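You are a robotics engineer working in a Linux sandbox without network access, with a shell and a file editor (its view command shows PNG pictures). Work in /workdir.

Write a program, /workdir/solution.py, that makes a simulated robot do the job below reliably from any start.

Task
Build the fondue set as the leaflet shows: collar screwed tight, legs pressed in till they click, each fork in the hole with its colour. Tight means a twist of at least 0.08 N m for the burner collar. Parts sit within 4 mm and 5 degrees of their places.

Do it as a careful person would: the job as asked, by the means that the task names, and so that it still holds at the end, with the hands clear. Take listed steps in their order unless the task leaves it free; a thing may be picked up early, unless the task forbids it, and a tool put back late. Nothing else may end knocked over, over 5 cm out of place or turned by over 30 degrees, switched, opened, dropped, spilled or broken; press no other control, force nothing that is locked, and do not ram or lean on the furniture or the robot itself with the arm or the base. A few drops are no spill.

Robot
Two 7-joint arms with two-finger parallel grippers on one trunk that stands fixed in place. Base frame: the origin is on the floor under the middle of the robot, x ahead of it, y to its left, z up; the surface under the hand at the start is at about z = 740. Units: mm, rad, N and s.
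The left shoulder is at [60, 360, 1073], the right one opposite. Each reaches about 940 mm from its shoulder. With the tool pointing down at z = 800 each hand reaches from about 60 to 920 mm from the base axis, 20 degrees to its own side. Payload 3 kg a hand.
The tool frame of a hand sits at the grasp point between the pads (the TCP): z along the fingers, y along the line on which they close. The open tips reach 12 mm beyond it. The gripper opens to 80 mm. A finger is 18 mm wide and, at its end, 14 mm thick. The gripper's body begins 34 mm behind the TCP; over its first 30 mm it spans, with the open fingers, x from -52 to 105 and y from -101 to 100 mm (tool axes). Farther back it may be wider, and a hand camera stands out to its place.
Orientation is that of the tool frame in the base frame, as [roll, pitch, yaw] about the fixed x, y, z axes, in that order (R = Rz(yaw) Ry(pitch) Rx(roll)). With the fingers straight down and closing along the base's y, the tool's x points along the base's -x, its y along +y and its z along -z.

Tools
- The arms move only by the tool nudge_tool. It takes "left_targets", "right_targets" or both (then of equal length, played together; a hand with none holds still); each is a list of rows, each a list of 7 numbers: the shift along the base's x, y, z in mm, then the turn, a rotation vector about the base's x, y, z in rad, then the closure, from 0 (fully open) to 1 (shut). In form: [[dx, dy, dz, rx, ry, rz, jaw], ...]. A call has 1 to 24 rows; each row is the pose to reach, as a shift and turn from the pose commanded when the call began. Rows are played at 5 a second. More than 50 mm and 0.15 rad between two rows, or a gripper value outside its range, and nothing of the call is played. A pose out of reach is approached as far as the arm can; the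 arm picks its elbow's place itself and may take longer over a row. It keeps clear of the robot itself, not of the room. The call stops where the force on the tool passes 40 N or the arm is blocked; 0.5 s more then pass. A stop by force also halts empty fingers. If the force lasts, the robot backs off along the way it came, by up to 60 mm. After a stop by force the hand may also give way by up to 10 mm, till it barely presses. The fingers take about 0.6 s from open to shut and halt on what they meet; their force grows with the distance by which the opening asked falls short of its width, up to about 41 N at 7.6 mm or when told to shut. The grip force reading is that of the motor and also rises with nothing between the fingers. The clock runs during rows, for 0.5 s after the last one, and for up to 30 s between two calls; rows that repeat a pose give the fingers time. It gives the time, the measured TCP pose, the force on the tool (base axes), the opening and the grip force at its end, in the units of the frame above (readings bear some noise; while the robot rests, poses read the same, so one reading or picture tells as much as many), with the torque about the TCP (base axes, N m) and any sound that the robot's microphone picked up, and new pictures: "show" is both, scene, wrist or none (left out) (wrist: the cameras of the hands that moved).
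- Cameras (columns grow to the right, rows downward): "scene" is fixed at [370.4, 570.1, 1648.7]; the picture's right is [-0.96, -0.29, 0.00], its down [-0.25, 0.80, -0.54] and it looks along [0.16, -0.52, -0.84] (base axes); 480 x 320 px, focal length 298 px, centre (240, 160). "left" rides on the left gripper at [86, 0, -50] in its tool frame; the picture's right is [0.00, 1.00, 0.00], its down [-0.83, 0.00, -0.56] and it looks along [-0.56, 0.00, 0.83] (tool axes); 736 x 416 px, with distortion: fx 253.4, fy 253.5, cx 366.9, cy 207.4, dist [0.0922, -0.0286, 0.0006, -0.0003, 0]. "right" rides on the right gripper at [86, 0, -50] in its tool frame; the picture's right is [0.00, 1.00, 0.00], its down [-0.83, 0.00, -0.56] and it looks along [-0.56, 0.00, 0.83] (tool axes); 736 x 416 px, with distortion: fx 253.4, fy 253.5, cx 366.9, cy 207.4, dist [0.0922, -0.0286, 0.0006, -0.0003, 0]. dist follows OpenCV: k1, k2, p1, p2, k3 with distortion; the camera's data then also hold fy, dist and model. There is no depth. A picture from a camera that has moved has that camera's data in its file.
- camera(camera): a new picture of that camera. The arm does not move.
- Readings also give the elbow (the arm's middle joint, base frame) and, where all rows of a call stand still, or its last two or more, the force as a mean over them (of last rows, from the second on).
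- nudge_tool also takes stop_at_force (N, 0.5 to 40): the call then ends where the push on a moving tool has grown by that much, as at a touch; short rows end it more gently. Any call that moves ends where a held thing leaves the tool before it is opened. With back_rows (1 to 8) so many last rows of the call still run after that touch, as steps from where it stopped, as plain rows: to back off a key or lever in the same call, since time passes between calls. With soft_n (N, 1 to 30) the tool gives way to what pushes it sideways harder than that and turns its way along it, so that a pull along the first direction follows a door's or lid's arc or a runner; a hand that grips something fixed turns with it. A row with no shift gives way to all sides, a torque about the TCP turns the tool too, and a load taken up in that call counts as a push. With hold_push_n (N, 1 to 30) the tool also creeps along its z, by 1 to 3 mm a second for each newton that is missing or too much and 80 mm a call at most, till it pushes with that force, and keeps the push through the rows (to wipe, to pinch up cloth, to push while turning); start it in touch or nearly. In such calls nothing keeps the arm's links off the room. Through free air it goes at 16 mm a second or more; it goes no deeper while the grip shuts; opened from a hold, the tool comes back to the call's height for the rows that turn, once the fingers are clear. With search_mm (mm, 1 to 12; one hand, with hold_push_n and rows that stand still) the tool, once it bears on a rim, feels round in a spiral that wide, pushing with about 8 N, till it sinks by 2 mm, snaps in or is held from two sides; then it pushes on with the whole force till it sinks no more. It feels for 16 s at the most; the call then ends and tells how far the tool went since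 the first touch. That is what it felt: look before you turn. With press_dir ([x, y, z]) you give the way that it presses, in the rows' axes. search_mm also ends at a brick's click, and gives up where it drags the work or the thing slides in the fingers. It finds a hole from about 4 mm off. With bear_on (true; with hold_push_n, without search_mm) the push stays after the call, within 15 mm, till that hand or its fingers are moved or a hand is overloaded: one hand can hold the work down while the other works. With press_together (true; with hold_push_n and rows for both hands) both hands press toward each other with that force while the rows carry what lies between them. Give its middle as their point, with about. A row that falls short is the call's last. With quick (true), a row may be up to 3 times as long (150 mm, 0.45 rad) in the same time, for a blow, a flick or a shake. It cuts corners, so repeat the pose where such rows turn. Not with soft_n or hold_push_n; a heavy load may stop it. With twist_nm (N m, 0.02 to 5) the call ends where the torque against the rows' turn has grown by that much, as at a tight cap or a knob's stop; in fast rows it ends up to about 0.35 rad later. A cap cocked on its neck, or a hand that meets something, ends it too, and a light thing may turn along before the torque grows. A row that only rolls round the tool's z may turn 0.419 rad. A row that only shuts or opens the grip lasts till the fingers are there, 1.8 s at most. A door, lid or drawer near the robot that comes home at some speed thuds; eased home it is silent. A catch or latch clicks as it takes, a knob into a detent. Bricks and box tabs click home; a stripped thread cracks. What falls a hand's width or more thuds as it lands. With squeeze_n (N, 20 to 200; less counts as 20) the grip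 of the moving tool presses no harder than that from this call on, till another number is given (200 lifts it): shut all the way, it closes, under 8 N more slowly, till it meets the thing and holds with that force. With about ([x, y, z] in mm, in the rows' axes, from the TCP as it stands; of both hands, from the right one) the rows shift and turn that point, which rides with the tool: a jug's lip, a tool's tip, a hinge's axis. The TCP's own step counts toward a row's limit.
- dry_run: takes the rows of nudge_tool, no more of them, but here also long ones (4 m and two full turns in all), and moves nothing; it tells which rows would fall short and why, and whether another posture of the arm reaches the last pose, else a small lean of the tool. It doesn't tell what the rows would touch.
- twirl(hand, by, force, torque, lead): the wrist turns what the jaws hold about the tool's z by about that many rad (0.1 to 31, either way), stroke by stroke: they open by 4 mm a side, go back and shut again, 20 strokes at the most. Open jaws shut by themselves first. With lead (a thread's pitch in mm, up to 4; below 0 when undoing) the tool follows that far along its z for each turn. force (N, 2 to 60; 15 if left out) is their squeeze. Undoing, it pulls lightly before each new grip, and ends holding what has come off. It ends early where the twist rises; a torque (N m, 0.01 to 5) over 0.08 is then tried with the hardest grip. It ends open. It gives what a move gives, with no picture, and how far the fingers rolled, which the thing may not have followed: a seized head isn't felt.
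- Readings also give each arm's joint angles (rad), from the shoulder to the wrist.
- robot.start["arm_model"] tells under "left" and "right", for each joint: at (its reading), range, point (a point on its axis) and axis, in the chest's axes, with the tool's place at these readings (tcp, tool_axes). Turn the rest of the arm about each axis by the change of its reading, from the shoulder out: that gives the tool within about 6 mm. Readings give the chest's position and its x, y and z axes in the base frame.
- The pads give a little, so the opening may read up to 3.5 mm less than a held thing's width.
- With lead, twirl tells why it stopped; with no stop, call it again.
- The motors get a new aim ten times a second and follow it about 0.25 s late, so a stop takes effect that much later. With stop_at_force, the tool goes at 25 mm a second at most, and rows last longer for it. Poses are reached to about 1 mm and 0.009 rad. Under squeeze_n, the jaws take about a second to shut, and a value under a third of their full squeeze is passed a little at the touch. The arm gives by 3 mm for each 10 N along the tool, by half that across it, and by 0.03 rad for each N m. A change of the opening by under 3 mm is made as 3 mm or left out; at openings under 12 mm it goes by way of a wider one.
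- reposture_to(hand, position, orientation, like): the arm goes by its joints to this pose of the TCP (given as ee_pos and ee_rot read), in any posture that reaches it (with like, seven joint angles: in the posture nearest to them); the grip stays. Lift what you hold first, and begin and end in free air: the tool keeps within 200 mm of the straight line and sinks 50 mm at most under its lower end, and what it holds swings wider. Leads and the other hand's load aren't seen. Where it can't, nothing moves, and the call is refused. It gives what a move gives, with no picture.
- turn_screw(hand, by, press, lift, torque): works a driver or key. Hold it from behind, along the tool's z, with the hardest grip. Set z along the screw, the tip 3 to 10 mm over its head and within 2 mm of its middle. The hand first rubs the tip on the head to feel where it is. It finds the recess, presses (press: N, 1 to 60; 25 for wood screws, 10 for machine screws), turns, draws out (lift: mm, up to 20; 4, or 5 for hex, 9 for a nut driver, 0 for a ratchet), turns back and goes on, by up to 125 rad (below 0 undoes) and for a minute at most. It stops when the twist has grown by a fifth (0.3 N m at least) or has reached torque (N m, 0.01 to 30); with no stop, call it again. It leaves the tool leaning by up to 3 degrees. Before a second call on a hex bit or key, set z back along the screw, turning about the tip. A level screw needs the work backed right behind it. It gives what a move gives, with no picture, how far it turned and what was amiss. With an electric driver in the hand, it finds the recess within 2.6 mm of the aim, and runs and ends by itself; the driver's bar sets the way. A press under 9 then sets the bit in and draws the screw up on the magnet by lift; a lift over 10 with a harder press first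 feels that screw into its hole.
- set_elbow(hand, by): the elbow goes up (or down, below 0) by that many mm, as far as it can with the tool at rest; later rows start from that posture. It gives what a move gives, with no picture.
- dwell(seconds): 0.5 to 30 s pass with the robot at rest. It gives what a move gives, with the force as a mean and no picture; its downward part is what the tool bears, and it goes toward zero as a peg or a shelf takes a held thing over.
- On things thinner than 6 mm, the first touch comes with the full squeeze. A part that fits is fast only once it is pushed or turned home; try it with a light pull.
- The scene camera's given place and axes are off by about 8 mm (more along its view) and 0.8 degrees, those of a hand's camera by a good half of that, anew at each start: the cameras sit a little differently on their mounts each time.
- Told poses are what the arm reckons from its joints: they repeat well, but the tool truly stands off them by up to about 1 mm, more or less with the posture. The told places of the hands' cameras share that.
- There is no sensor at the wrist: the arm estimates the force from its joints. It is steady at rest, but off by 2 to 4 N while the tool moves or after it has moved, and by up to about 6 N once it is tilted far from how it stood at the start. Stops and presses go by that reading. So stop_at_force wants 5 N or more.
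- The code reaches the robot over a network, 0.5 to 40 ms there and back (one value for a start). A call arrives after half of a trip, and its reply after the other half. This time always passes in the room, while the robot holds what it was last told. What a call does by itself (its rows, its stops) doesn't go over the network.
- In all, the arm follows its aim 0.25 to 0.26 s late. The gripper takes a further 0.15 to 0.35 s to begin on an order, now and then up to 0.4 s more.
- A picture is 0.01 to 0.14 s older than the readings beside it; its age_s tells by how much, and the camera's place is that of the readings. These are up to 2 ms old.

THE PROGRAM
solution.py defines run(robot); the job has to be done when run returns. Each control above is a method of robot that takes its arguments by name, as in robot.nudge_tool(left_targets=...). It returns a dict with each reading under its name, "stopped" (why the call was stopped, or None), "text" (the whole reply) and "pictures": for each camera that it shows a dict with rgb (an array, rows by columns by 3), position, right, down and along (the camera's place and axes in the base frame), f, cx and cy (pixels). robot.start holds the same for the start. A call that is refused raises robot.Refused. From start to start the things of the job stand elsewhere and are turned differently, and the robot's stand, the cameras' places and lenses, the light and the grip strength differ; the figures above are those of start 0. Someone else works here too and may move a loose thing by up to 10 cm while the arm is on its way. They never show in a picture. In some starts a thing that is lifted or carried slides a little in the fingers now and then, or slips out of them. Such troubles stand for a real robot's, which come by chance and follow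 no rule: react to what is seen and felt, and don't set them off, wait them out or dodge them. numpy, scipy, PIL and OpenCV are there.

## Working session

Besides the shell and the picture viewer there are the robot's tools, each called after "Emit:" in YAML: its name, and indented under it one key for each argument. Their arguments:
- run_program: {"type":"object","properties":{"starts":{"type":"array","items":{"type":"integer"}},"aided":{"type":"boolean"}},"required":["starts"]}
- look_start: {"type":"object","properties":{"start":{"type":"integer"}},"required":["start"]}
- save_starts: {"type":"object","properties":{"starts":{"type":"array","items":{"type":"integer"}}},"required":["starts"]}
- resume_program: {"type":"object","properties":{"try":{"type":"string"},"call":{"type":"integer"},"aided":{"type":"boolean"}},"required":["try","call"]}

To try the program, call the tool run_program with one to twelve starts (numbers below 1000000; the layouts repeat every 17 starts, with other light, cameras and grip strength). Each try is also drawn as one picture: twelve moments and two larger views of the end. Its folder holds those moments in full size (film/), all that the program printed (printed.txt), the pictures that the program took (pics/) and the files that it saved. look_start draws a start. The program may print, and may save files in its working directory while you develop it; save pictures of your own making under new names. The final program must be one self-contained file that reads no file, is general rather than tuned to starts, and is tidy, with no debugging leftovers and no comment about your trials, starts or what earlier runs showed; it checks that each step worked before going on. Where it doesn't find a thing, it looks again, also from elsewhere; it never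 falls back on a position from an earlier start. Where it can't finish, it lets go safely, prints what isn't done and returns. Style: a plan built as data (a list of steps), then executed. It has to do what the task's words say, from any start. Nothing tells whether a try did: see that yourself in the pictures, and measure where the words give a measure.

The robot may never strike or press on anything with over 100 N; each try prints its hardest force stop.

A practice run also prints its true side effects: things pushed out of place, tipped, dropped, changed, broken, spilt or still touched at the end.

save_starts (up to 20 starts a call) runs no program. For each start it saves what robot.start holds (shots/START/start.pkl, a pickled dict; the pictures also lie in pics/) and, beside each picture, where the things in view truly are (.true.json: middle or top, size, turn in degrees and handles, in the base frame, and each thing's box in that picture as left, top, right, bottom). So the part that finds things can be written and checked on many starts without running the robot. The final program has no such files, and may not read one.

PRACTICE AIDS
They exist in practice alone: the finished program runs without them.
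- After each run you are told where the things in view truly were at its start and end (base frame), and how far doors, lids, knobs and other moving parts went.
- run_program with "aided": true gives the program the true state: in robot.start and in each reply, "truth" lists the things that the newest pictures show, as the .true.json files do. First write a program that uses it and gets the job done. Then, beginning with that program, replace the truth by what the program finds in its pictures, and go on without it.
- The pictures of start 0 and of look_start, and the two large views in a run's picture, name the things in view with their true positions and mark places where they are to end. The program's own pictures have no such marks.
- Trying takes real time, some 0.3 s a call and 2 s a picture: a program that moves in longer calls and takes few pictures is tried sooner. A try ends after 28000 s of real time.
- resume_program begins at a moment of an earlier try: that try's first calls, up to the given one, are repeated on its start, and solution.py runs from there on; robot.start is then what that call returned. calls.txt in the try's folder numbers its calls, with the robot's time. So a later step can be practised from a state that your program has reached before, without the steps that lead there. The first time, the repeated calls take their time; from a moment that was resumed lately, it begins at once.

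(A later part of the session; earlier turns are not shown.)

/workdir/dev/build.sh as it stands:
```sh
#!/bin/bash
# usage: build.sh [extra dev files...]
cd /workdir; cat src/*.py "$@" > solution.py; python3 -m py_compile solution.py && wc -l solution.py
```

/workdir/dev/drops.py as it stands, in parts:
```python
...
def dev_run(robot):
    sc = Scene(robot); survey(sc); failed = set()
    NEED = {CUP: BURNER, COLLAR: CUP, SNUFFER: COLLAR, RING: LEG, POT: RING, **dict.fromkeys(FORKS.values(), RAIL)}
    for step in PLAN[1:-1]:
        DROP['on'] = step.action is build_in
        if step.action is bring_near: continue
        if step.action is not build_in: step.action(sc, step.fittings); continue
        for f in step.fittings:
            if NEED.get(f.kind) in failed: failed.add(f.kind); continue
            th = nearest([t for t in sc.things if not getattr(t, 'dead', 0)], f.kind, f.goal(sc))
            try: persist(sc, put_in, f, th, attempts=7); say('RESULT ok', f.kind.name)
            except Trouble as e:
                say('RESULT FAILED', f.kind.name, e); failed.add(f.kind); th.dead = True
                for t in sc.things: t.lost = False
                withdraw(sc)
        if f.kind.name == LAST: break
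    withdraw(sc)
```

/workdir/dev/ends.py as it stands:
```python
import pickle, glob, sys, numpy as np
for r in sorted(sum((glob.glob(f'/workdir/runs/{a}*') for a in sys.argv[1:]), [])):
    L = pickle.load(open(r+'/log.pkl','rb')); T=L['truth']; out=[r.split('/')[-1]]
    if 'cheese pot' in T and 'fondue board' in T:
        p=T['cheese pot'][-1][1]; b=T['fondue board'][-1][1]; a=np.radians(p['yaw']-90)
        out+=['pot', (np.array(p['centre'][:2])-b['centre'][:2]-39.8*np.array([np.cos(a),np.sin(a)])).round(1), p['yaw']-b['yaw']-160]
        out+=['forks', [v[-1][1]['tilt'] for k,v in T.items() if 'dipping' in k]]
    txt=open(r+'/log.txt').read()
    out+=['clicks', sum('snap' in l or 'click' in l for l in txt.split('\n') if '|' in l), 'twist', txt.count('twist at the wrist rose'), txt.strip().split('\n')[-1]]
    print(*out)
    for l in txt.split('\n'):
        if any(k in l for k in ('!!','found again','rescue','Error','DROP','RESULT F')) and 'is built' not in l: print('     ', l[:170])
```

```bash
cd /workdir/dev; cat fake.py | cut -c1-220; OMP_NUM_THREADS=1 python3 fake.py 2 2>&1 | tail -24 | cut -c1-200
```

```text
# offline kinematic run of the whole plan on the true layouts
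import warnings; warnings.simplefilter("ignore")
from t11 import *
import lib, traceback
class Kin:
    class Refused(Exception): pass
    def __init__(s, sc): s.sc = sc; s.start = sc.robot.start; s.rows = 0; s.width = 0
    def camera(s, camera): return {'pictures': {camera: dict(s.start['pictures'][camera], rgb=np.zeros((8, 8, 3)))}}
    def put(s, arm, pose, q):
        n = arm.name; return {n + '_ee_pos': spot(pose), n + '_ee_rot': Rotation.from_matrix(pose[:3, :3]).as_euler('xyz'), n + '_joint angles': q, 'stopped': None, 'text': ''}
    def nudge_tool(s, **k):
        arm = s.sc.arms['right_targets' in k]; rows = np.array(k[arm.name + '_targets']); assert len(rows) <= 24
        d = np.diff(np.r_[np.zeros((1, 7)), rows], axis=0); R = Rotation.from_rotvec(np.r_[np.zeros((1, 3)), rows[:, 3:6]])
        assert length(d[:, :3]).max() <= 50 and (R[1:] * R[:-1].inv()).magnitude().max() <= .15, (length(d[:, :3]).max(), (R[1:] * R[:-1].inv()).magnitude().max())
        q = arm.joints; p0 = arm.pose; s.rows += len(rows) + 2.5
        for r in rows[np.unique(np.r_[np.arange(2, len(rows), 3), len(rows) - 1])]:
            P = turn(r[3:6]) @ p0; P[:3, 3] = spot(p0) + r[:3]
            q, l = arm.track(P[None], q[None], 5); q = q[0]
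        if l[0] < -0.02: q, l = arm.track(P[None], q[None], 12); q = q[0]
        if l[0] < -0.02: q = np.clip(q, arm.low, arm.high); P = arm.chain(q[None])[2][0]
        out = s.put(arm, P, q); op = 80 * (1 - rows[-1, 6])
        out[arm.name + '_opening'] = (arm.opening if arm.held else s.width) if rows[-1, 6] == 1 else op
        if k.get('hold_push_n') == 30: out['heard'] = 'snap'
        return out
    def reposture_to(s, hand, position, orientation, like):
        arm = s.sc.arms[hand == 'right']; return s.put(arm, arm.pose, np.array(like))
    def twirl(s, hand, **k): return {'text': 'twist at the wrist rose', 'stopped': None, hand + '_opening': 70}
def feel(arm, goal, force=8, pace=4):
    arm.play(glide(arm.pose, raised(goal, {7: 12 + 5.5 * (arm.held is not None and arm.held.kind is COLLAR), 6: 4}.get(force, 0)), 10)); return force != 8
Arm.feel = feel; Scene.fit = lambda sc, v, g, *a: (setattr(g, 'merit', .8), g)[1]; Scene.expose = lambda *a, **k: None; lib.gauge_grip = lambda sc, arm, v: Guess(arm.held.kind, arm.held.pose, (1,) * 6); lib.adjust = lamb
def fa(sc, th): th.lost = False
lib.find_again = fa
out = []
lib.print = lambda *a: out.append('[!! ' + ' '.join(map(str, a)).replace('mishap: ', '') + ']')
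_th = lib.take_hold
def th(sc, thing, h):
    sc.robot.width = h.grip.width; k = thing.kind
    out.append(f'{k.name[:3] if k in FORKS.values() else k.name.split()[-1][:3]}{h.arm.name[0].upper()}{h.cost:.1f}' + (f'({np.degrees(np.arccos(-h.grip.pose[2,2])):.0f},{h.grip.pose[2,3]:.0f})' if k in FORKS.values() el
    return _th(sc, thing, h)
lib.take_hold = th
_sd = lib.set_down
def sd(*a): out.append('>'); return _sd(*a)
lib.set_down = sd
_la = lib.look_at
def la(sc, arm, point, earlier=(), *a):
    try: v = _la(sc, arm, point, earlier, *a)
    except Trouble: out.append('[noview]'); raise
    s = point - spot(v.camera); d = length(s)
    ang = np.degrees(np.arccos(abs(unit(s[:2]) @ unit((point - spot(earlier[0].camera))[:2])))) if len(earlier) else 90
    if d > 220 or ang < 50: out.append(f'{{{d:.0f},{ang:.0f}}}')
    return v
lib.look_at = la
def make(n):
    sc = cached(n); sc.robot = Kin(sc)
    for a in sc.arms: a.robot = sc.robot
    return sc
if __name__ == '__main__':
    for n in map(int, sys.argv[1:]):
        sc = make(n); out.clear(); t0 = time.time()
        try:
            for st in PLAN[1:]: st.action(sc, st.fittings)
            withdraw(sc)
        except Exception as e: out.append('FAILED ' + (str(e) if isinstance(e, Trouble) else traceback.format_exc()[-700:]))
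        o = ' '.join(out); sys.stdout.write(f'{n}: {o[o.find("snu"):] if "!!" not in o[:o.find("snu")] else o} | {sc.robot.rows / 5:.0f}s sim {time.time() - t0:.0f}s\n'.replace('leg', '')); sys.stdout.flush()
2: snuR0.5 bowR1.7 > L0.4 L0.5 L0.3 L0.4 {260,90} {260,90} rinR0.4 potR0.9 {280,87} FAILED ision.py", line 125, in edge_support
    _, pixels, normals, seen = self.trace(edges, poses.astype(np.float32))
                               ~~~~~~~~~~^^^^^^^^^^^^^^^^^^^^^^^^^^^^^^^^^
  File "/workdir/src/20_vision.py", line 108, in trace
    pixels, seen = self.sight(points)
                   ~~~~~~~~~~^^^^^^^^
  File "/workdir/src/20_vision.py", line 98, in sight
    return pixels, inside & (depth > NEAREST) & (depth < self.sample(self.veil, pixels))
                                                         ~~~~~~~~~~~^^^^^^^^^^^^^^^^^^^
  File "/workdir/src/20_vision.py", line 82, in sample
    return layer[v, u]
           ~~~~~^^^^^^
TypeError: 'NoneType' object is not subscriptable
 | 352s sim 48s
```

```bash
cd /workdir/dev; sed -i "s/^lib.find_again = fa/lib.find_again = fa; lib.spun_pose = lambda sc, th, v: th.pose/" fake.py; sed -i 's/persist(sc, put_in, f, th,/persist(sc, put_in, th, f,/' drops.py; (OMP_NUM_THREADS=1 python3 fake.py 0 1 2 3 4 5 6 7 8 > ../tmp/fa.txt 2>&1 &) ; OMP_NUM_THREADS=1 python3 fake.py 9 10 11 12 13 14 15 16 > ../tmp/fb.txt 2>&1; while pgrep -f "fake.py 0" >/dev/null; do sleep 3; done; cat ../tmp/fa.txt ../tmp/fb.txt | sed -E 's/\{[0-9,]+\} ?//g; s/^([0-9]+:).*( rai[LR][0-9.]+\S*) pur/\1 pur/' | cut -c1-330
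```

```text
Still running in the background as job /tmp/bash_jobs.1000/cddf1eaac0ca (pid 11798).
```

```bash
cd /workdir; ps aux | grep -c "[f]ake.py"; ps aux | grep "[f]ake.py" | cut -c1-150; cat tmp/fa.txt tmp/fb.txt | sed -E 's/\{[0-9,]+\} ?//g; s/^([0-9]+:).*( rai[LR][0-9.]+\S*) pur/\1 pur/' | cut -c1-330
```

```text
0
0: purL3.3(74,150) > purL1.8(74,200) whiL3.3(74,150) > whiL1.7(74,200) bluL3.1(74,150) > bluL1.7(74,200) greR2.1(74,204) yelL0.3(74,138) redL0.6(74,138) | 1041s sim 166s
1: purL3.8(74,150) > purL1.8(74,200) whiL3.8(74,150) > whiL1.6(74,200) bluL2.7(74,200) greL1.7(74,204) yelL0.3(74,153) redL0.4(74,138) | 1006s sim 192s
2: purL3.4(74,150) > purL2.0(74,200) whiL2.8(74,200) bluL2.6(74,200) greL1.0(74,204) yelL0.6(74,153) redL0.4(74,153) | 942s sim 161s
3: purL2.8(74,200) > purL1.7(74,200) whiL4.0(74,150) > whiL1.7(74,200) bluL2.7(74,200) greL5.2(74,150) > greL1.6(74,200) yelL0.5(74,153) redL0.6(74,153) | 1036s sim 143s
4: purL3.1(74,150) > purL1.8(74,200) whiL4.2(74,150) > whiL1.8(74,200) bluL3.1(74,150) > bluL1.7(74,200) greL1.3(74,204) yelL0.6(74,138) redL0.5(74,153) | 1016s sim 122s
5: purL3.2(74,200) whiL2.7(74,200) > whiL2.0(74,200) bluL2.6(74,200) > bluL2.0(74,200) greL1.5(74,204) yelL0.9(74,153) redL0.8(74,153) | 1035s sim 135s
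6: purL2.8(74,200) > purL1.6(74,200) whiL2.9(74,200) > whiL1.6(74,200) bluL2.8(74,150) > bluL1.6(74,200) greL1.6(74,204) yelL0.4(74,153) redL0.4(74,153) | 1013s sim 180s
7: purL2.7(74,200) > purL2.1(74,200) whiL2.8(74,200) > whiL2.1(74,200) bluL2.8(74,200) > bluL2.0(74,200) greL1.4(74,204) yelL0.9(74,153) redL0.8(74,153) | 1018s sim 174s
8: purL4.1(74,150) > purL1.8(74,200) whiL3.0(74,200) bluL3.0(74,150) > bluL1.7(74,200) greL1.1(74,204) yelL0.6(74,138) redL0.4(74,153) | 1029s sim 177s
9: purL5.2(74,150) > purL1.6(74,200) whiL4.2(74,150) > whiL1.6(74,200) bluL5.6(90,150) > bluL1.6(74,200) greR2.2(74,204) yelL1.5(74,138) redR1.6(74,153) | 1012s sim 189s
10: purL2.9(74,150) > purL2.0(74,200) whiL3.7(74,150) > whiL2.0(74,200) bluL2.6(74,150) > bluL1.4(74,200) greL2.2(74,204) yelL0.3(74,138) redL0.7(74,138) | 988s sim 173s
11: purL2.9(74,200) whiL3.8(74,200) > whiL1.8(74,200) bluL2.8(74,150) > bluL1.7(74,200) greL1.2(74,204) yelL0.4(74,153) redL0.4(74,153) | 1023s sim 172s
12: purL3.6(74,150) > purL1.8(74,200) whiL4.1(74,150) > whiL1.8(74,200) bluL3.4(74,150) > bluL1.6(74,200) greR2.1(74,204) yelL0.3(74,153) redL0.4(74,138) | 1036s sim 138s
13: purL3.5(74,200) > purL1.7(74,200) whiL3.7(74,200) > whiL1.7(74,200) bluL3.9(74,200) > bluL1.7(74,200) greL1.5(74,204) yelL0.7(74,138) redL0.4(74,138) | 1058s sim 129s
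14: purL3.8(74,150) > purL1.9(74,200) whiL2.8(74,150) > whiL1.8(74,200) bluL2.6(74,150) > bluL1.7(74,200) greR2.1(74,204) yelL0.3(74,153) redL0.3(74,138) | 1067s sim 164s
15: purL3.0(74,150) > purL1.8(74,200) whiL3.1(74,150) > whiL1.7(74,200) bluL3.1(74,150) > bluL1.7(74,200) greL1.3(74,204) yelL0.5(74,138) redL0.4(74,153) | 1039s sim 183s
16: purL3.5(74,150) > purL1.7(74,200) whiL2.7(74,200) bluL2.8(74,200) greL1.0(74,204) yelL0.4(74,153) redL0.4(74,153) | 935s sim 172s
```

```bash
cd /workdir; rm -rf tmp/src_035; cp -r src tmp/src_035; dev/build.sh dev/hook.py
```

```text
2222 solution.py
```

Emit:
run_program:
  starts: [89,90,91,92,93,94,95,98,99,100]
  aided: true

```text
start 89: the program ran to its end; ended at 1962 s after 922 calls; force stops 0; side effects: none; picture: runs/035_start89/film.png
truly, at the start (base frame, mm): fondue board middle [656.0, -109.0, 761.0], turned -90.0 degrees; burner bowl middle [507.0, -365.0, 753.0], turned -79.0 degrees; fuel cup middle [481.0, -256.0, 756.0], turned -70.0 degrees; snuffer middle [484.0, -105.0, 753.0], turned -103.0 degrees; pot ring middle [530.0, -524.0, 748.0], turned -100.0 degrees; cheese pot middle [751.0, -487.0, 778.0], turned -154.0 degrees; fork rail middle [848.0, 82.0, 762.0], turned 177.0 degrees; red dipping fork middle [564.0, 272.0, 760.0], turned -66.0 degrees; yellow dipping fork middle [521.0, 365.0, 760.0], turned -66.0 degrees; green dipping fork middle [592.0, 210.0, 760.0], turned -66.0 degrees; blue dipping fork middle [535.0, 334.0, 760.0], turned -66.0 degrees; white dipping fork middle [578.0, 241.0, 760.0], turned -66.0 degrees; purple dipping fork middle [550.0, 303.0, 760.0], turned -66.0 degrees; pickle bowl middle [829.0, 242.0, 761.0], turned 94.0 degrees;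 pickle bowl middle [831.0, -124.0, 761.0], turned -128.0 degrees; pickle bowl middle [826.0, -241.0, 761.0], turned 39.0 degrees
truly, at the end (base frame, mm): fondue board middle [656.0, -109.0, 761.0], turned -90.0 degrees; burner bowl middle [628.0, -110.0, 767.0], turned -90.0 degrees; snuffer middle [656.0, -110.0, 807.0], turned -108.0 degrees; pot ring middle [656.0, -108.0, 860.0], turned -1.0 degrees; cheese pot middle [693.0, -124.0, 898.0], turned 68.0 degrees; fork rail middle [657.0, 36.0, 788.0], turned -90.0 degrees; red dipping fork middle [587.0, 41.0, 873.0], turned 112.0 degrees; yellow dipping fork middle [613.0, 41.0, 873.0], turned 112.0 degrees; green dipping fork middle [639.0, 41.0, 873.0], turned 112.0 degrees; blue dipping fork middle [665.0, 41.0, 873.0], turned 113.0 degrees; white dipping fork middle [691.0, 41.0, 873.0], turned 113.0 degrees; purple dipping fork middle [717.0, 41.0, 873.0], turned 112.0 degrees; pickle bowl middle [588.0, -244.0, 775.0], turned 81.0 degrees; pickle bowl middle [655.0, -245.0, 775.0], turned -144.0 degrees; pickle bowl middle [721.0, -244.0, 775.0], turned 127.0 degrees; burner collar middle [657.0, -110.0, 787.0], turned 90.0 degrees

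start 90: the program ran to its end; ended at 1810 s after 885 calls; force stops 0; side effects: none; picture: runs/035_start90/film.png
truly, at the start (base frame, mm): fondue board middle [651.0, 9.0, 761.0], turned -92.0 degrees; burner bowl middle [648.0, -238.0, 753.0], turned -107.0 degrees; fuel cup middle [462.0, -169.0, 756.0], turned -83.0 degrees; snuffer middle [433.0, 100.0, 753.0], turned 148.0 degrees; pot ring middle [593.0, -445.0, 748.0], turned -108.0 degrees; cheese pot middle [865.0, -364.0, 778.0], turned -110.0 degrees; fork rail middle [835.0, 236.0, 762.0], turned 91.0 degrees; red dipping fork middle [612.0, 358.0, 760.0], turned -87.0 degrees; yellow dipping fork middle [607.0, 460.0, 760.0], turned -87.0 degrees; green dipping fork middle [616.0, 290.0, 760.0], turned -87.0 degrees; blue dipping fork middle [609.0, 426.0, 760.0], turned -87.0 degrees; white dipping fork middle [614.0, 324.0, 760.0], turned -87.0 degrees; purple dipping fork middle [610.0, 392.0, 760.0], turned -87.0 degrees; pickle bowl middle [827.0, 364.0, 761.0], turned 103.0 degrees; pickle bowl middle [830.0, 121.0, 761.0], turned 107.0 degrees; pickle bowl middle [838.0, -44.0, 761.0], turned -147.0 degrees
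truly, at the end (base frame, mm): fondue board middle [651.0, 9.0, 761.0], turned -92.0 degrees; burner bowl middle [623.0, 9.0, 767.0], turned -91.0 degrees; snuffer middle [652.0, 8.0, 807.0], turned 41.0 degrees; pot ring middle [651.0, 10.0, 860.0], turned -92.0 degrees; cheese pot middle [686.0, -4.0, 898.0], turned 68.0 degrees; fork rail middle [655.0, 155.0, 788.0], turned -92.0 degrees; red dipping fork middle [586.0, 161.0, 873.0], turned 107.0 degrees; yellow dipping fork middle [612.0, 161.0, 873.0], turned 107.0 degrees; green dipping fork middle [638.0, 160.0, 873.0], turned 107.0 degrees; blue dipping fork middle [663.0, 160.0, 873.0], turned 108.0 degrees; white dipping fork middle [689.0, 159.0, 873.0], turned 111.0 degrees; purple dipping fork middle [715.0, 158.0, 873.0], turned 111.0 degrees; pickle bowl middle [582.0, -124.0, 775.0], turned 177.0 degrees; pickle bowl middle [714.0, -127.0, 775.0], turned 74.0 degrees; pickle bowl middle [647.0, -125.0, 775.0], turned -105.0 degrees; burner collar middle [652.0, 8.0, 787.0], turned -32.0 degrees

start 91: the program ran to its end; ended at 1826 s after 870 calls; force stops 0; side effects: none; picture: runs/035_start91/film.png
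truly, at the start (base frame, mm): fondue board middle [663.0, -64.0, 761.0], turned -87.0 degrees; burner bowl middle [574.0, -306.0, 753.0], turned -76.0 degrees; fuel cup middle [469.0, -331.0, 756.0], turned -115.0 degrees; snuffer middle [472.0, -62.0, 753.0], turned 93.0 degrees; pot ring middle [500.0, -497.0, 748.0], turned 41.0 degrees; cheese pot middle [810.0, -462.0, 778.0], turned -148.0 degrees; fork rail middle [855.0, 255.0, 762.0], turned -78.0 degrees; red dipping fork middle [598.0, 222.0, 760.0], turned -86.0 degrees; yellow dipping fork middle [591.0, 324.0, 760.0], turned -86.0 degrees; green dipping fork middle [603.0, 154.0, 760.0], turned -86.0 degrees; blue dipping fork middle [594.0, 290.0, 760.0], turned -86.0 degrees; white dipping fork middle [601.0, 188.0, 760.0], turned -86.0 degrees; purple dipping fork middle [596.0, 256.0, 760.0], turned -86.0 degrees; pickle bowl middle [858.0, -6.0, 761.0], turned -55.0 degrees; pickle bowl middle [842.0, 123.0, 761.0], turned -64.0 degrees; pickle bowl middle [831.0, -246.0, 761.0], turned -75.0 degrees
truly, at the end (base frame, mm): fondue board middle [663.0, -64.0, 761.0], turned -87.0 degrees; burner bowl middle [634.0, -66.0, 767.0], turned -87.0 degrees; snuffer middle [662.0, -64.0, 807.0], turned 66.0 degrees; pot ring middle [663.0, -63.0, 860.0], turned 94.0 degrees; cheese pot middle [700.0, -74.0, 898.0], turned 73.0 degrees; fork rail middle [654.0, 81.0, 788.0], turned -87.0 degrees; red dipping fork middle [584.0, 82.0, 873.0], turned 114.0 degrees; yellow dipping fork middle [610.0, 84.0, 873.0], turned 114.0 degrees; green dipping fork middle [636.0, 85.0, 873.0], turned 113.0 degrees; blue dipping fork middle [661.0, 87.0, 873.0], turned 116.0 degrees; white dipping fork middle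 [688.0, 88.0, 873.0], turned 116.0 degrees; purple dipping fork middle [713.0, 90.0, 873.0], turned 116.0 degrees; pickle bowl middle [671.0, -198.0, 775.0], turned -115.0 degrees; pickle bowl middle [606.0, -202.0, 775.0], turned -1.0 degrees; pickle bowl middle [736.0, -194.0, 775.0], turned 18.0 degrees; burner collar middle [663.0, -64.0, 787.0], turned -57.0 degrees

start 92: the program ran to its end; ended at 1999 s after 931 calls; force stops 0; side effects: none; picture: runs/035_start92/film.png
truly, at the start (base frame, mm): fondue board middle [667.0, 7.0, 761.0], turned -92.0 degrees; burner bowl middle [539.0, -302.0, 753.0], turned 12.0 degrees; fuel cup middle [516.0, -198.0, 756.0], turned -176.0 degrees; snuffer middle [498.0, 71.0, 753.0], turned -73.0 degrees; pot ring middle [564.0, -471.0, 748.0], turned 165.0 degrees; cheese pot middle [830.0, -344.0, 778.0], turned -63.0 degrees; fork rail middle [818.0, 351.0, 762.0], turned -177.0 degrees; red dipping fork middle [643.0, 386.0, 760.0], turned -91.0 degrees; yellow dipping fork middle [645.0, 488.0, 760.0], turned -91.0 degrees; green dipping fork middle [642.0, 318.0, 760.0], turned -91.0 degrees; blue dipping fork middle [645.0, 454.0, 760.0], turned -91.0 degrees; white dipping fork middle [643.0, 352.0, 760.0], turned -91.0 degrees; purple dipping fork middle [644.0, 420.0, 760.0], turned -91.0 degrees; pickle bowl middle [834.0, 142.0, 761.0], turned 124.0 degrees; pickle bowl middle [838.0, 11.0, 761.0], turned 19.0 degrees; pickle bowl middle [846.0, -156.0, 761.0], turned 36.0 degrees
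truly, at the end (base frame, mm): fondue board middle [667.0, 7.0, 761.0], turned -92.0 degrees; burner bowl middle [636.0, 9.0, 767.0], turned -93.0 degrees; snuffer middle [666.0, 7.0, 807.0], turned -90.0 degrees; pot ring middle [667.0, 8.0, 860.0], turned 178.0 degrees; cheese pot middle [703.0, -6.0, 898.0], turned 70.0 degrees; fork rail middle [670.0, 153.0, 788.0], turned -92.0 degrees; red dipping fork middle [601.0, 158.0, 873.0], turned 109.0 degrees; yellow dipping fork middle [630.0, 159.0, 873.0], turned 110.0 degrees; green dipping fork middle [653.0, 158.0, 873.0], turned 110.0 degrees; blue dipping fork middle [678.0, 157.0, 873.0], turned 109.0 degrees; white dipping fork middle [704.0, 157.0, 873.0], turned 111.0 degrees; purple dipping fork middle [728.0, 157.0, 873.0], turned 110.0 degrees; pickle bowl middle [597.0, -125.0, 775.0], turned 110.0 degrees; pickle bowl middle [663.0, -127.0, 775.0], turned 2.0 degrees; pickle bowl middle [729.0, -129.0, 775.0], turned 94.0 degrees; burner collar middle [666.0, 7.0, 787.0], turned 176.0 degrees

start 93: the program ran to its end; ended at 2791 s after 1323 calls; force stops 0; side effects: none; picture: runs/035_start93/film.png
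truly, at the start (base frame, mm): fondue board middle [663.0, -150.0, 761.0], turned -90.0 degrees; burner bowl middle [497.0, -416.0, 753.0], turned -95.0 degrees; fuel cup middle [605.0, -376.0, 756.0], turned -128.0 degrees; snuffer middle [486.0, -107.0, 753.0], turned -163.0 degrees; pot ring middle [526.0, -627.0, 748.0], turned 63.0 degrees; cheese pot middle [805.0, -536.0, 778.0], turned -29.0 degrees; fork rail middle [852.0, 158.0, 762.0], turned -37.0 degrees; red dipping fork middle [537.0, 208.0, 760.0], turned -86.0 degrees; yellow dipping fork middle [529.0, 309.0, 760.0], turned -86.0 degrees; green dipping fork middle [541.0, 140.0, 760.0], turned -86.0 degrees; blue dipping fork middle [532.0, 275.0, 760.0], turned -86.0 degrees; white dipping fork middle [539.0, 174.0, 760.0], turned -86.0 degrees; purple dipping fork middle [534.0, 242.0, 760.0], turned -86.0 degrees; pickle bowl middle [863.0, -60.0, 761.0], turned -2.0 degrees; pickle bowl middle [829.0, -149.0, 761.0], turned -85.0 degrees; pickle bowl middle [834.0, -295.0, 761.0], turned -149.0 degrees
truly, at the end (base frame, mm): fondue board middle [661.0, -152.0, 761.0], turned -90.0 degrees; burner bowl middle [631.0, -153.0, 767.0], turned -90.0 degrees; snuffer middle [661.0, -152.0, 807.0], turned -178.0 degrees; pot ring middle [662.0, -151.0, 860.0], turned 90.0 degrees; cheese pot middle [699.0, -165.0, 898.0], turned 70.0 degrees; fork rail middle [661.0, -6.0, 788.0], turned -90.0 degrees; red dipping fork middle [591.0, -2.0, 873.0], turned 112.0 degrees; yellow dipping fork middle [617.0, -2.0, 873.0], turned 109.0 degrees; green dipping fork middle [643.0, -2.0, 873.0], turned 110.0 degrees; blue dipping fork middle [668.0, -1.0, 873.0], turned 112.0 degrees; white dipping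 fork middle [695.0, -1.0, 873.0], turned 114.0 degrees; purple dipping fork middle [719.0, 0.0, 873.0], turned 112.0 degrees; pickle bowl middle [595.0, -287.0, 775.0], turned -57.0 degrees; pickle bowl middle [661.0, -287.0, 775.0], turned -84.0 degrees; pickle bowl middle [727.0, -287.0, 775.0], turned -104.0 degrees; burner collar middle [660.0, -153.0, 787.0], turned 125.0 degrees

start 94: the program ran to its end; ended at 1951 s after 912 calls; force stops 0; side effects: none; picture: runs/035_start94/film.png
truly, at the start (base frame, mm): fondue board middle [544.0, 10.0, 761.0], turned -90.0 degrees; burner bowl middle [407.0, -261.0, 753.0], turned -85.0 degrees; fuel cup middle [371.0, -86.0, 756.0], turned 135.0 degrees; snuffer middle [339.0, 105.0, 753.0], turned 112.0 degrees; pot ring middle [436.0, -418.0, 748.0], turned -10.0 degrees; cheese pot middle [613.0, -317.0, 778.0], turned -2.0 degrees; fork rail middle [665.0, 364.0, 762.0], turned 10.0 degrees; red dipping fork middle [472.0, 335.0, 760.0], turned -84.0 degrees; yellow dipping fork middle [460.0, 436.0, 760.0], turned -84.0 degrees; green dipping fork middle [480.0, 267.0, 760.0], turned -84.0 degrees; blue dipping fork middle [464.0, 402.0, 760.0], turned -84.0 degrees; white dipping fork middle [476.0, 301.0, 760.0], turned -84.0 degrees; purple dipping fork middle [468.0, 369.0, 760.0], turned -84.0 degrees; pickle bowl middle [740.0, -8.0, 761.0], turned 6.0 degrees; pickle bowl middle [740.0, -103.0, 761.0], turned 3.0 degrees; pickle bowl middle [759.0, 185.0, 761.0], turned 43.0 degrees
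truly, at the end (base frame, mm): fondue board middle [544.0, 10.0, 761.0], turned -90.0 degrees; burner bowl middle [516.0, 10.0, 767.0], turned -92.0 degrees; snuffer middle [545.0, 10.0, 807.0], turned 118.0 degrees; pot ring middle [545.0, 10.0, 860.0], turned 0.0 degrees; cheese pot middle [581.0, -3.0, 898.0], turned 70.0 degrees; fork rail middle [543.0, 155.0, 788.0], turned -90.0 degrees; red dipping fork middle [474.0, 159.0, 873.0], turned 110.0 degrees; yellow dipping fork middle [499.0, 160.0, 873.0], turned 112.0 degrees; green dipping fork middle [526.0, 160.0, 873.0], turned 110.0 degrees; blue dipping fork middle [551.0, 160.0, 873.0], turned 113.0 degrees; white dipping fork middle [577.0, 161.0, 873.0], turned 112.0 degrees; purple dipping fork middle [601.0, 162.0, 873.0], turned 112.0 degrees; pickle bowl middle [610.0, -125.0, 775.0], turned 156.0 degrees; pickle bowl middle [545.0, -125.0, 775.0], turned -12.0 degrees; pickle bowl middle [479.0, -126.0, 775.0], turned 24.0 degrees; burner collar middle [545.0, 9.0, 787.0], turned -2.0 degrees

start 95: the program ran to its end; ended at 2050 s after 963 calls; force stops 0; side effects: none; picture: runs/035_start95/film.png
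truly, at the start (base frame, mm): fondue board middle [557.0, 45.0, 761.0], turned -88.0 degrees; burner bowl middle [476.0, -220.0, 753.0], turned -101.0 degrees; fuel cup middle [398.0, -139.0, 756.0], turned 89.0 degrees; snuffer middle [373.0, 39.0, 753.0], turned -90.0 degrees; pot ring middle [426.0, -382.0, 748.0], turned -7.0 degrees; cheese pot middle [652.0, -411.0, 778.0], turned 87.0 degrees; fork rail middle [775.0, 393.0, 762.0], turned -168.0 degrees; red dipping fork middle [551.0, 378.0, 760.0], turned -95.0 degrees; yellow dipping fork middle [558.0, 480.0, 760.0], turned -95.0 degrees; green dipping fork middle [546.0, 310.0, 760.0], turned -95.0 degrees; blue dipping fork middle [556.0, 446.0, 760.0], turned -95.0 degrees; white dipping fork middle [548.0, 344.0, 760.0], turned -95.0 degrees; purple dipping fork middle [553.0, 412.0, 760.0], turned -95.0 degrees; pickle bowl middle [741.0, 179.0, 761.0], turned 165.0 degrees; pickle bowl middle [594.0, -241.0, 761.0], turned 85.0 degrees; pickle bowl middle [749.0, -90.0, 761.0], turned -106.0 degrees
truly, at the end (base frame, mm): fondue board middle [559.0, 44.0, 761.0], turned -87.0 degrees; burner bowl middle [530.0, 42.0, 767.0], turned -89.0 degrees; snuffer middle [560.0, 42.0, 807.0], turned -43.0 degrees; pot ring middle [559.0, 43.0, 860.0], turned 93.0 degrees; cheese pot middle [597.0, 30.0, 898.0], turned 73.0 degrees; fork rail middle [552.0, 189.0, 788.0], turned -88.0 degrees; red dipping fork middle [482.0, 190.0, 873.0], turned 115.0 degrees; yellow dipping fork middle [509.0, 191.0, 873.0], turned 115.0 degrees; green dipping fork middle [534.0, 193.0, 873.0], turned 111.0 degrees; blue dipping fork middle [560.0, 195.0, 873.0], turned 115.0 degrees; white dipping fork middle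 [586.0, 196.0, 873.0], turned 116.0 degrees; purple dipping fork middle [609.0, 197.0, 873.0], turned 115.0 degrees; pickle bowl middle [499.0, -94.0, 775.0], turned -103.0 degrees; pickle bowl middle [565.0, -91.0, 775.0], turned 130.0 degrees; pickle bowl middle [631.0, -88.0, 775.0], turned -73.0 degrees; burner collar middle [560.0, 43.0, 787.0], turned -179.0 degrees

start 98: the program ran to its end; ended at 2799 s after 1300 calls; force stops 0; side effects: none; picture: runs/035_start98/film.png
truly, at the start (base frame, mm): fondue board middle [671.0, -86.0, 761.0], turned -87.0 degrees; burner bowl middle [554.0, -329.0, 753.0], turned 86.0 degrees; fuel cup middle [496.0, -458.0, 756.0], turned -108.0 degrees; snuffer middle [458.0, -283.0, 753.0], turned 27.0 degrees; pot ring middle [658.0, -540.0, 748.0], turned -166.0 degrees; cheese pot middle [890.0, -494.0, 778.0], turned 9.0 degrees; fork rail middle [875.0, 285.0, 762.0], turned 131.0 degrees; red dipping fork middle [538.0, 267.0, 760.0], turned -85.0 degrees; yellow dipping fork middle [528.0, 369.0, 760.0], turned -85.0 degrees; green dipping fork middle [545.0, 200.0, 760.0], turned -85.0 degrees; blue dipping fork middle [531.0, 335.0, 760.0], turned -85.0 degrees; white dipping fork middle [541.0, 233.0, 760.0], turned -85.0 degrees; purple dipping fork middle [535.0, 301.0, 760.0], turned -85.0 degrees; pickle bowl middle [880.0, 57.0, 761.0], turned 176.0 degrees; pickle bowl middle [852.0, -49.0, 761.0], turned -17.0 degrees; pickle bowl middle [856.0, -164.0, 761.0], turned 43.0 degrees
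truly, at the end (base frame, mm): fondue board middle [671.0, -86.0, 761.0], turned -87.0 degrees; burner bowl middle [641.0, -86.0, 767.0], turned -87.0 degrees; snuffer middle [670.0, -84.0, 807.0], turned 30.0 degrees; pot ring middle [671.0, -85.0, 860.0], turned -87.0 degrees; cheese pot middle [710.0, -97.0, 898.0], turned 73.0 degrees; fork rail middle [663.0, 60.0, 788.0], turned -87.0 degrees; red dipping fork middle [593.0, 60.0, 873.0], turned 111.0 degrees; yellow dipping fork middle [620.0, 62.0, 873.0], turned 70.0 degrees; green dipping fork middle [645.0, 64.0, 873.0], turned 115.0 degrees; blue dipping fork middle [668.0, 67.0, 873.0], turned 115.0 degrees; white dipping fork middle [694.0, 69.0, 873.0], turned 115.0 degrees; purple dipping fork middle [720.0, 70.0, 873.0], turned 115.0 degrees; pickle bowl middle [612.0, -224.0, 775.0], turned 162.0 degrees; pickle bowl middle [678.0, -220.0, 775.0], turned -28.0 degrees; pickle bowl middle [744.0, -217.0, 775.0], turned 18.0 degrees; burner collar middle [670.0, -85.0, 787.0], turned 124.0 degrees

start 99: the program ran to its end; ended at 1932 s after 890 calls; force stops 0; side effects: none; picture: runs/035_start99/film.png
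truly, at the start (base frame, mm): fondue board middle [632.0, -62.0, 761.0], turned -92.0 degrees; burner bowl middle [440.0, -342.0, 753.0], turned 34.0 degrees; fuel cup middle [447.0, -226.0, 756.0], turned 147.0 degrees; snuffer middle [450.0, -44.0, 753.0], turned 64.0 degrees; pot ring middle [472.0, -516.0, 748.0], turned 164.0 degrees; cheese pot middle [667.0, -441.0, 778.0], turned -172.0 degrees; fork rail middle [533.0, 487.0, 762.0], turned 103.0 degrees; red dipping fork middle [553.0, 287.0, 760.0], turned -107.0 degrees; yellow dipping fork middle [581.0, 385.0, 760.0], turned -107.0 degrees; green dipping fork middle [534.0, 222.0, 760.0], turned -107.0 degrees; blue dipping fork middle [572.0, 352.0, 760.0], turned -107.0 degrees; white dipping fork middle [543.0, 254.0, 760.0], turned -107.0 degrees; purple dipping fork middle [562.0, 319.0, 760.0], turned -107.0 degrees; pickle bowl middle [797.0, 81.0, 761.0], turned 16.0 degrees; pickle bowl middle [780.0, 231.0, 761.0], turned 127.0 degrees; pickle bowl middle [810.0, -58.0, 761.0], turned -155.0 degrees
truly, at the end (base frame, mm): fondue board middle [632.0, -62.0, 761.0], turned -92.0 degrees; burner bowl middle [602.0, -62.0, 767.0], turned -92.0 degrees; snuffer middle [631.0, -62.0, 807.0], turned 46.0 degrees; pot ring middle [632.0, -62.0, 860.0], turned -92.0 degrees; cheese pot middle [668.0, -77.0, 898.0], turned 68.0 degrees; fork rail middle [637.0, 84.0, 788.0], turned -92.0 degrees; red dipping fork middle [567.0, 92.0, 873.0], turned 107.0 degrees; yellow dipping fork middle [594.0, 90.0, 873.0], turned 107.0 degrees; green dipping fork middle [620.0, 89.0, 873.0], turned 108.0 degrees; blue dipping fork middle [646.0, 89.0, 873.0], turned 110.0 degrees; white dipping fork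 middle [671.0, 88.0, 873.0], turned 110.0 degrees; purple dipping fork middle [695.0, 87.0, 873.0], turned 109.0 degrees; pickle bowl middle [693.0, -199.0, 775.0], turned -47.0 degrees; pickle bowl middle [561.0, -193.0, 775.0], turned -146.0 degrees; pickle bowl middle [627.0, -197.0, 775.0], turned -133.0 degrees; burner collar middle [631.0, -63.0, 787.0], turned 116.0 degrees

start 100: the program ran to its end; ended at 2789 s after 1274 calls; force stops 1, the hardest at 43 N; side effects: none; picture: runs/035_start100/film.png
truly, at the start (base frame, mm): fondue board middle [661.0, -134.0, 761.0], turned -89.0 degrees; burner bowl middle [606.0, -390.0, 753.0], turned -65.0 degrees; fuel cup middle [455.0, -383.0, 756.0], turned -31.0 degrees; snuffer middle [502.0, -138.0, 753.0], turned -112.0 degrees; pot ring middle [625.0, -583.0, 748.0], turned 89.0 degrees; cheese pot middle [853.0, -504.0, 778.0], turned -73.0 degrees; fork rail middle [816.0, 255.0, 762.0], turned 115.0 degrees; red dipping fork middle [546.0, 225.0, 760.0], turned -89.0 degrees; yellow dipping fork middle [543.0, 327.0, 760.0], turned -89.0 degrees; green dipping fork middle [548.0, 157.0, 760.0], turned -89.0 degrees; blue dipping fork middle [544.0, 293.0, 760.0], turned -89.0 degrees; white dipping fork middle [547.0, 191.0, 760.0], turned -89.0 degrees; purple dipping fork middle [545.0, 259.0, 760.0], turned -89.0 degrees; pickle bowl middle [844.0, 62.0, 761.0], turned -157.0 degrees; pickle bowl middle [826.0, -109.0, 761.0], turned -88.0 degrees; pickle bowl middle [851.0, -190.0, 761.0], turned 75.0 degrees
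truly, at the end (base frame, mm): fondue board middle [661.0, -134.0, 761.0], turned -89.0 degrees; burner bowl middle [630.0, -135.0, 767.0], turned -90.0 degrees; snuffer middle [660.0, -134.0, 807.0], turned -126.0 degrees; pot ring middle [661.0, -133.0, 860.0], turned 91.0 degrees; cheese pot middle [699.0, -145.0, 898.0], turned 71.0 degrees; fork rail middle [657.0, 12.0, 788.0], turned -89.0 degrees; red dipping fork middle [588.0, 15.0, 873.0], turned 113.0 degrees; yellow dipping fork middle [614.0, 16.0, 873.0], turned 110.0 degrees; green dipping fork middle [638.0, 16.0, 873.0], turned 112.0 degrees; blue dipping fork middle [665.0, 17.0, 873.0], turned 113.0 degrees; white dipping fork middle [691.0, 18.0, 873.0], turned 113.0 degrees; purple dipping fork middle [717.0, 18.0, 873.0], turned 111.0 degrees; pickle bowl middle [597.0, -270.0, 775.0], turned 114.0 degrees; pickle bowl middle [730.0, -267.0, 775.0], turned -88.0 degrees; pickle bowl middle [663.0, -268.0, 775.0], turned 105.0 degrees; burner collar middle [660.0, -134.0, 787.0], turned 91.0 degrees
```

```bash
cd /workdir && ls && ls runs | tail -30 && python3 dev/ends.py 035
```

```text
__pycache__
dev
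pics
runs
shots
solution.py
src
start0
tmp
031_start49
032_start45
032_start46
032_start48
032_start49
033_start50
033_start51
033_start52
033_start53
033_start54
033_start62
033_start63
033_start65
033_start66
034_start68
034_start69
034_start70
034_start71
034_start72
034_start73
035_start100
035_start89
035_start90
035_start91
035_start92
035_start93
035_start94
035_start95
035_start98
035_start99
035_start100 pot [0.4 2. ] 0.0 forks [3, 3, 4, 3, 4, 4] clicks 4 twist 2 [1274] END t=2789 real=4879
      [559] !! Mishap with the purple fork: it slipped out of the fingers.
      [572]   found again purple fork [719.6 211.6 749.8] lean 86 board [ 66. 343. -15.] (4.2, [718.0, 211.0, 746.0], 90)
      [579] !! Mishap with the purple fork: it is not where it was.
      [594]   found again purple fork [719.9 211.2 746.9] lean 88 board [ 66. 343. -18.] (2.1, [718.0, 211.0, 746.0], 90)
      [775] !! Mishap with the purple fork: it does not go in.
      [935] !! Mishap with the purple fork: it does not go in.
035_start89 pot [ 0.1 -0.1] -2.0 forks [3, 3, 3, 3, 4, 4] clicks 4 twist 2 [922] END t=1962 real=3306
      [341] !! Mishap with the pot ring: it slipped out of the fingers.
      [357]   found again pot ring [ 515.7 -515.4  748.2] lean 0 board [-137. -407.  -18.] (0.6, [516.0, -515.0, 748.0], 0)
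      [389] !! Mishap with the cheese pot: it slipped out of the fingers.
      [402]   found again cheese pot [ 740.6 -490.5  778.4] lean 0 board [  89. -380.   14.] (0.8, [741.0, -491.0, 778.0], 0)
035_start90 pot [-1.9  1.9] 0.0 forks [3, 3, 3, 4, 4, 4] clicks 4 twist 2 [885] END t=1810 real=3015
035_start91 pot [-1.1  1.6] 0.0 forks [3, 3, 3, 4, 4, 4] clicks 4 twist 2 [870] END t=1826 real=3098
      [587] !! Mishap with the white fork: it slipped out of the fingers.
      [601]   found again white fork [649.7 420.6 746.8] lean 90 board [ 16. 484. -19.] (1.9, [649.0, 419.0, 746.0], 90)
035_start92 pot [-1.4  0.6] 2.0 forks [3, 2, 3, 3, 4, 6] clicks 4 twist 2 [931] END t=1999 real=3283
      [375] !! Mishap with the cheese pot: it is not where it was.
      [394]   found again cheese pot [ 846.5 -439.3  779.1] lean 0 board [ 194. -439.   12.] (1.8, [847.0, -438.0, 778.0], 0)
      [411] !! Mishap with the cheese pot: it slipped out of the fingers.
      [435]   found again cheese pot [ 843.4 -436.2  779.1] lean 0 board [ 191. -436.   12.] (1.7, [844.0, -435.0, 778.0], 0)
035_start93 pot [0.6 0.6] 0.0 forks [3, 3, 3, 4, 4, 6] clicks 4 twist 2 [1323] END t=2791 real=4426
      [235] !! Mishap with the burner bowl: it does not go in.
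      [372] !! Mishap with the burner bowl: it does not go in.
      [715] !! Mishap with the cheese pot: it does not sit right.
      [803] !! Mishap with the pickle bowl: it slipped out of the fingers.
      [814]   found again pickle bowl [ 501.2 -191.6  760.9] lean 0 board [-160.  -41.   -5.] (0.5, [501.0, -192.0, 761.0], 0)
035_start94 pot [-0.4  0.6] 0.0 forks [3, 3, 3, 4, 4, 6] clicks 4 twist 2 [912] END t=1951 real=3327
      [414] !! Mishap with the pickle bowl: it is not where it was.
      [430]   found again pickle bowl [817.4 189.  761.8] lean 0 board [274. 178.  -5.] (1.4, [818.0, 188.0, 761.0], 0)
035_start95 pot [-0.1 -2.4] 0.0 forks [3, 3, 3, 3, 4, 6] clicks 4 twist 2 [963] END t=2050 real=3373
      [131] !! Mishap with the burner collar: it is not where it was.
      [153]   found again burner collar [ 388.1 -119.4  753.3] lean 0 board [-176. -157.  -13.] None
      [354] !! Mishap with the pot ring: it slipped out of the fingers.
      [383]   found again pot ring [562.1  48.1 871.8] lean 4 board [  5.   3. 106.] (2.4, [563.0, 46.0, 871.0], 0)
      [584] !! Mishap with the purple fork: it slipped out of the fingers.
      [604]   found again purple fork [379.3 466.7 747.2] lean 90 board [-161.  430.  -19.] (1.8, [378.0, 467.0, 746.0], 90)
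035_start98 pot [0.9 0.6] 0.0 forks [3, 3, 4, 7, 7, 7] clicks 4 twist 2 [1300] END t=2798 real=4934
      [200] !! Mishap with the pickle bowl: it is not where it was.
      [216]   found again pickle bowl [880.  118.  761.4] lean 0 board [219. 192.  -5.] (0.4, [880.0, 118.0, 761.0], 0)
      [941] !! Mishap with the green fork: it does not go in.
      [1078] !! Mishap with the green fork: it does not go in.
035_start99 pot [-0.9 -0.1] 0.0 forks [4, 3, 3, 4, 4, 6] clicks 4 twist 2 [890] END t=1932 real=3287
      [413] !! Mishap with the pickle bowl: it is not where it was.
      [425]   found again pickle bowl [ 576.7 -407.1  761.6] lean 0 board [ -41. -347.   -5.] (1.1, [577.0, -408.0, 761.0], 0)
```

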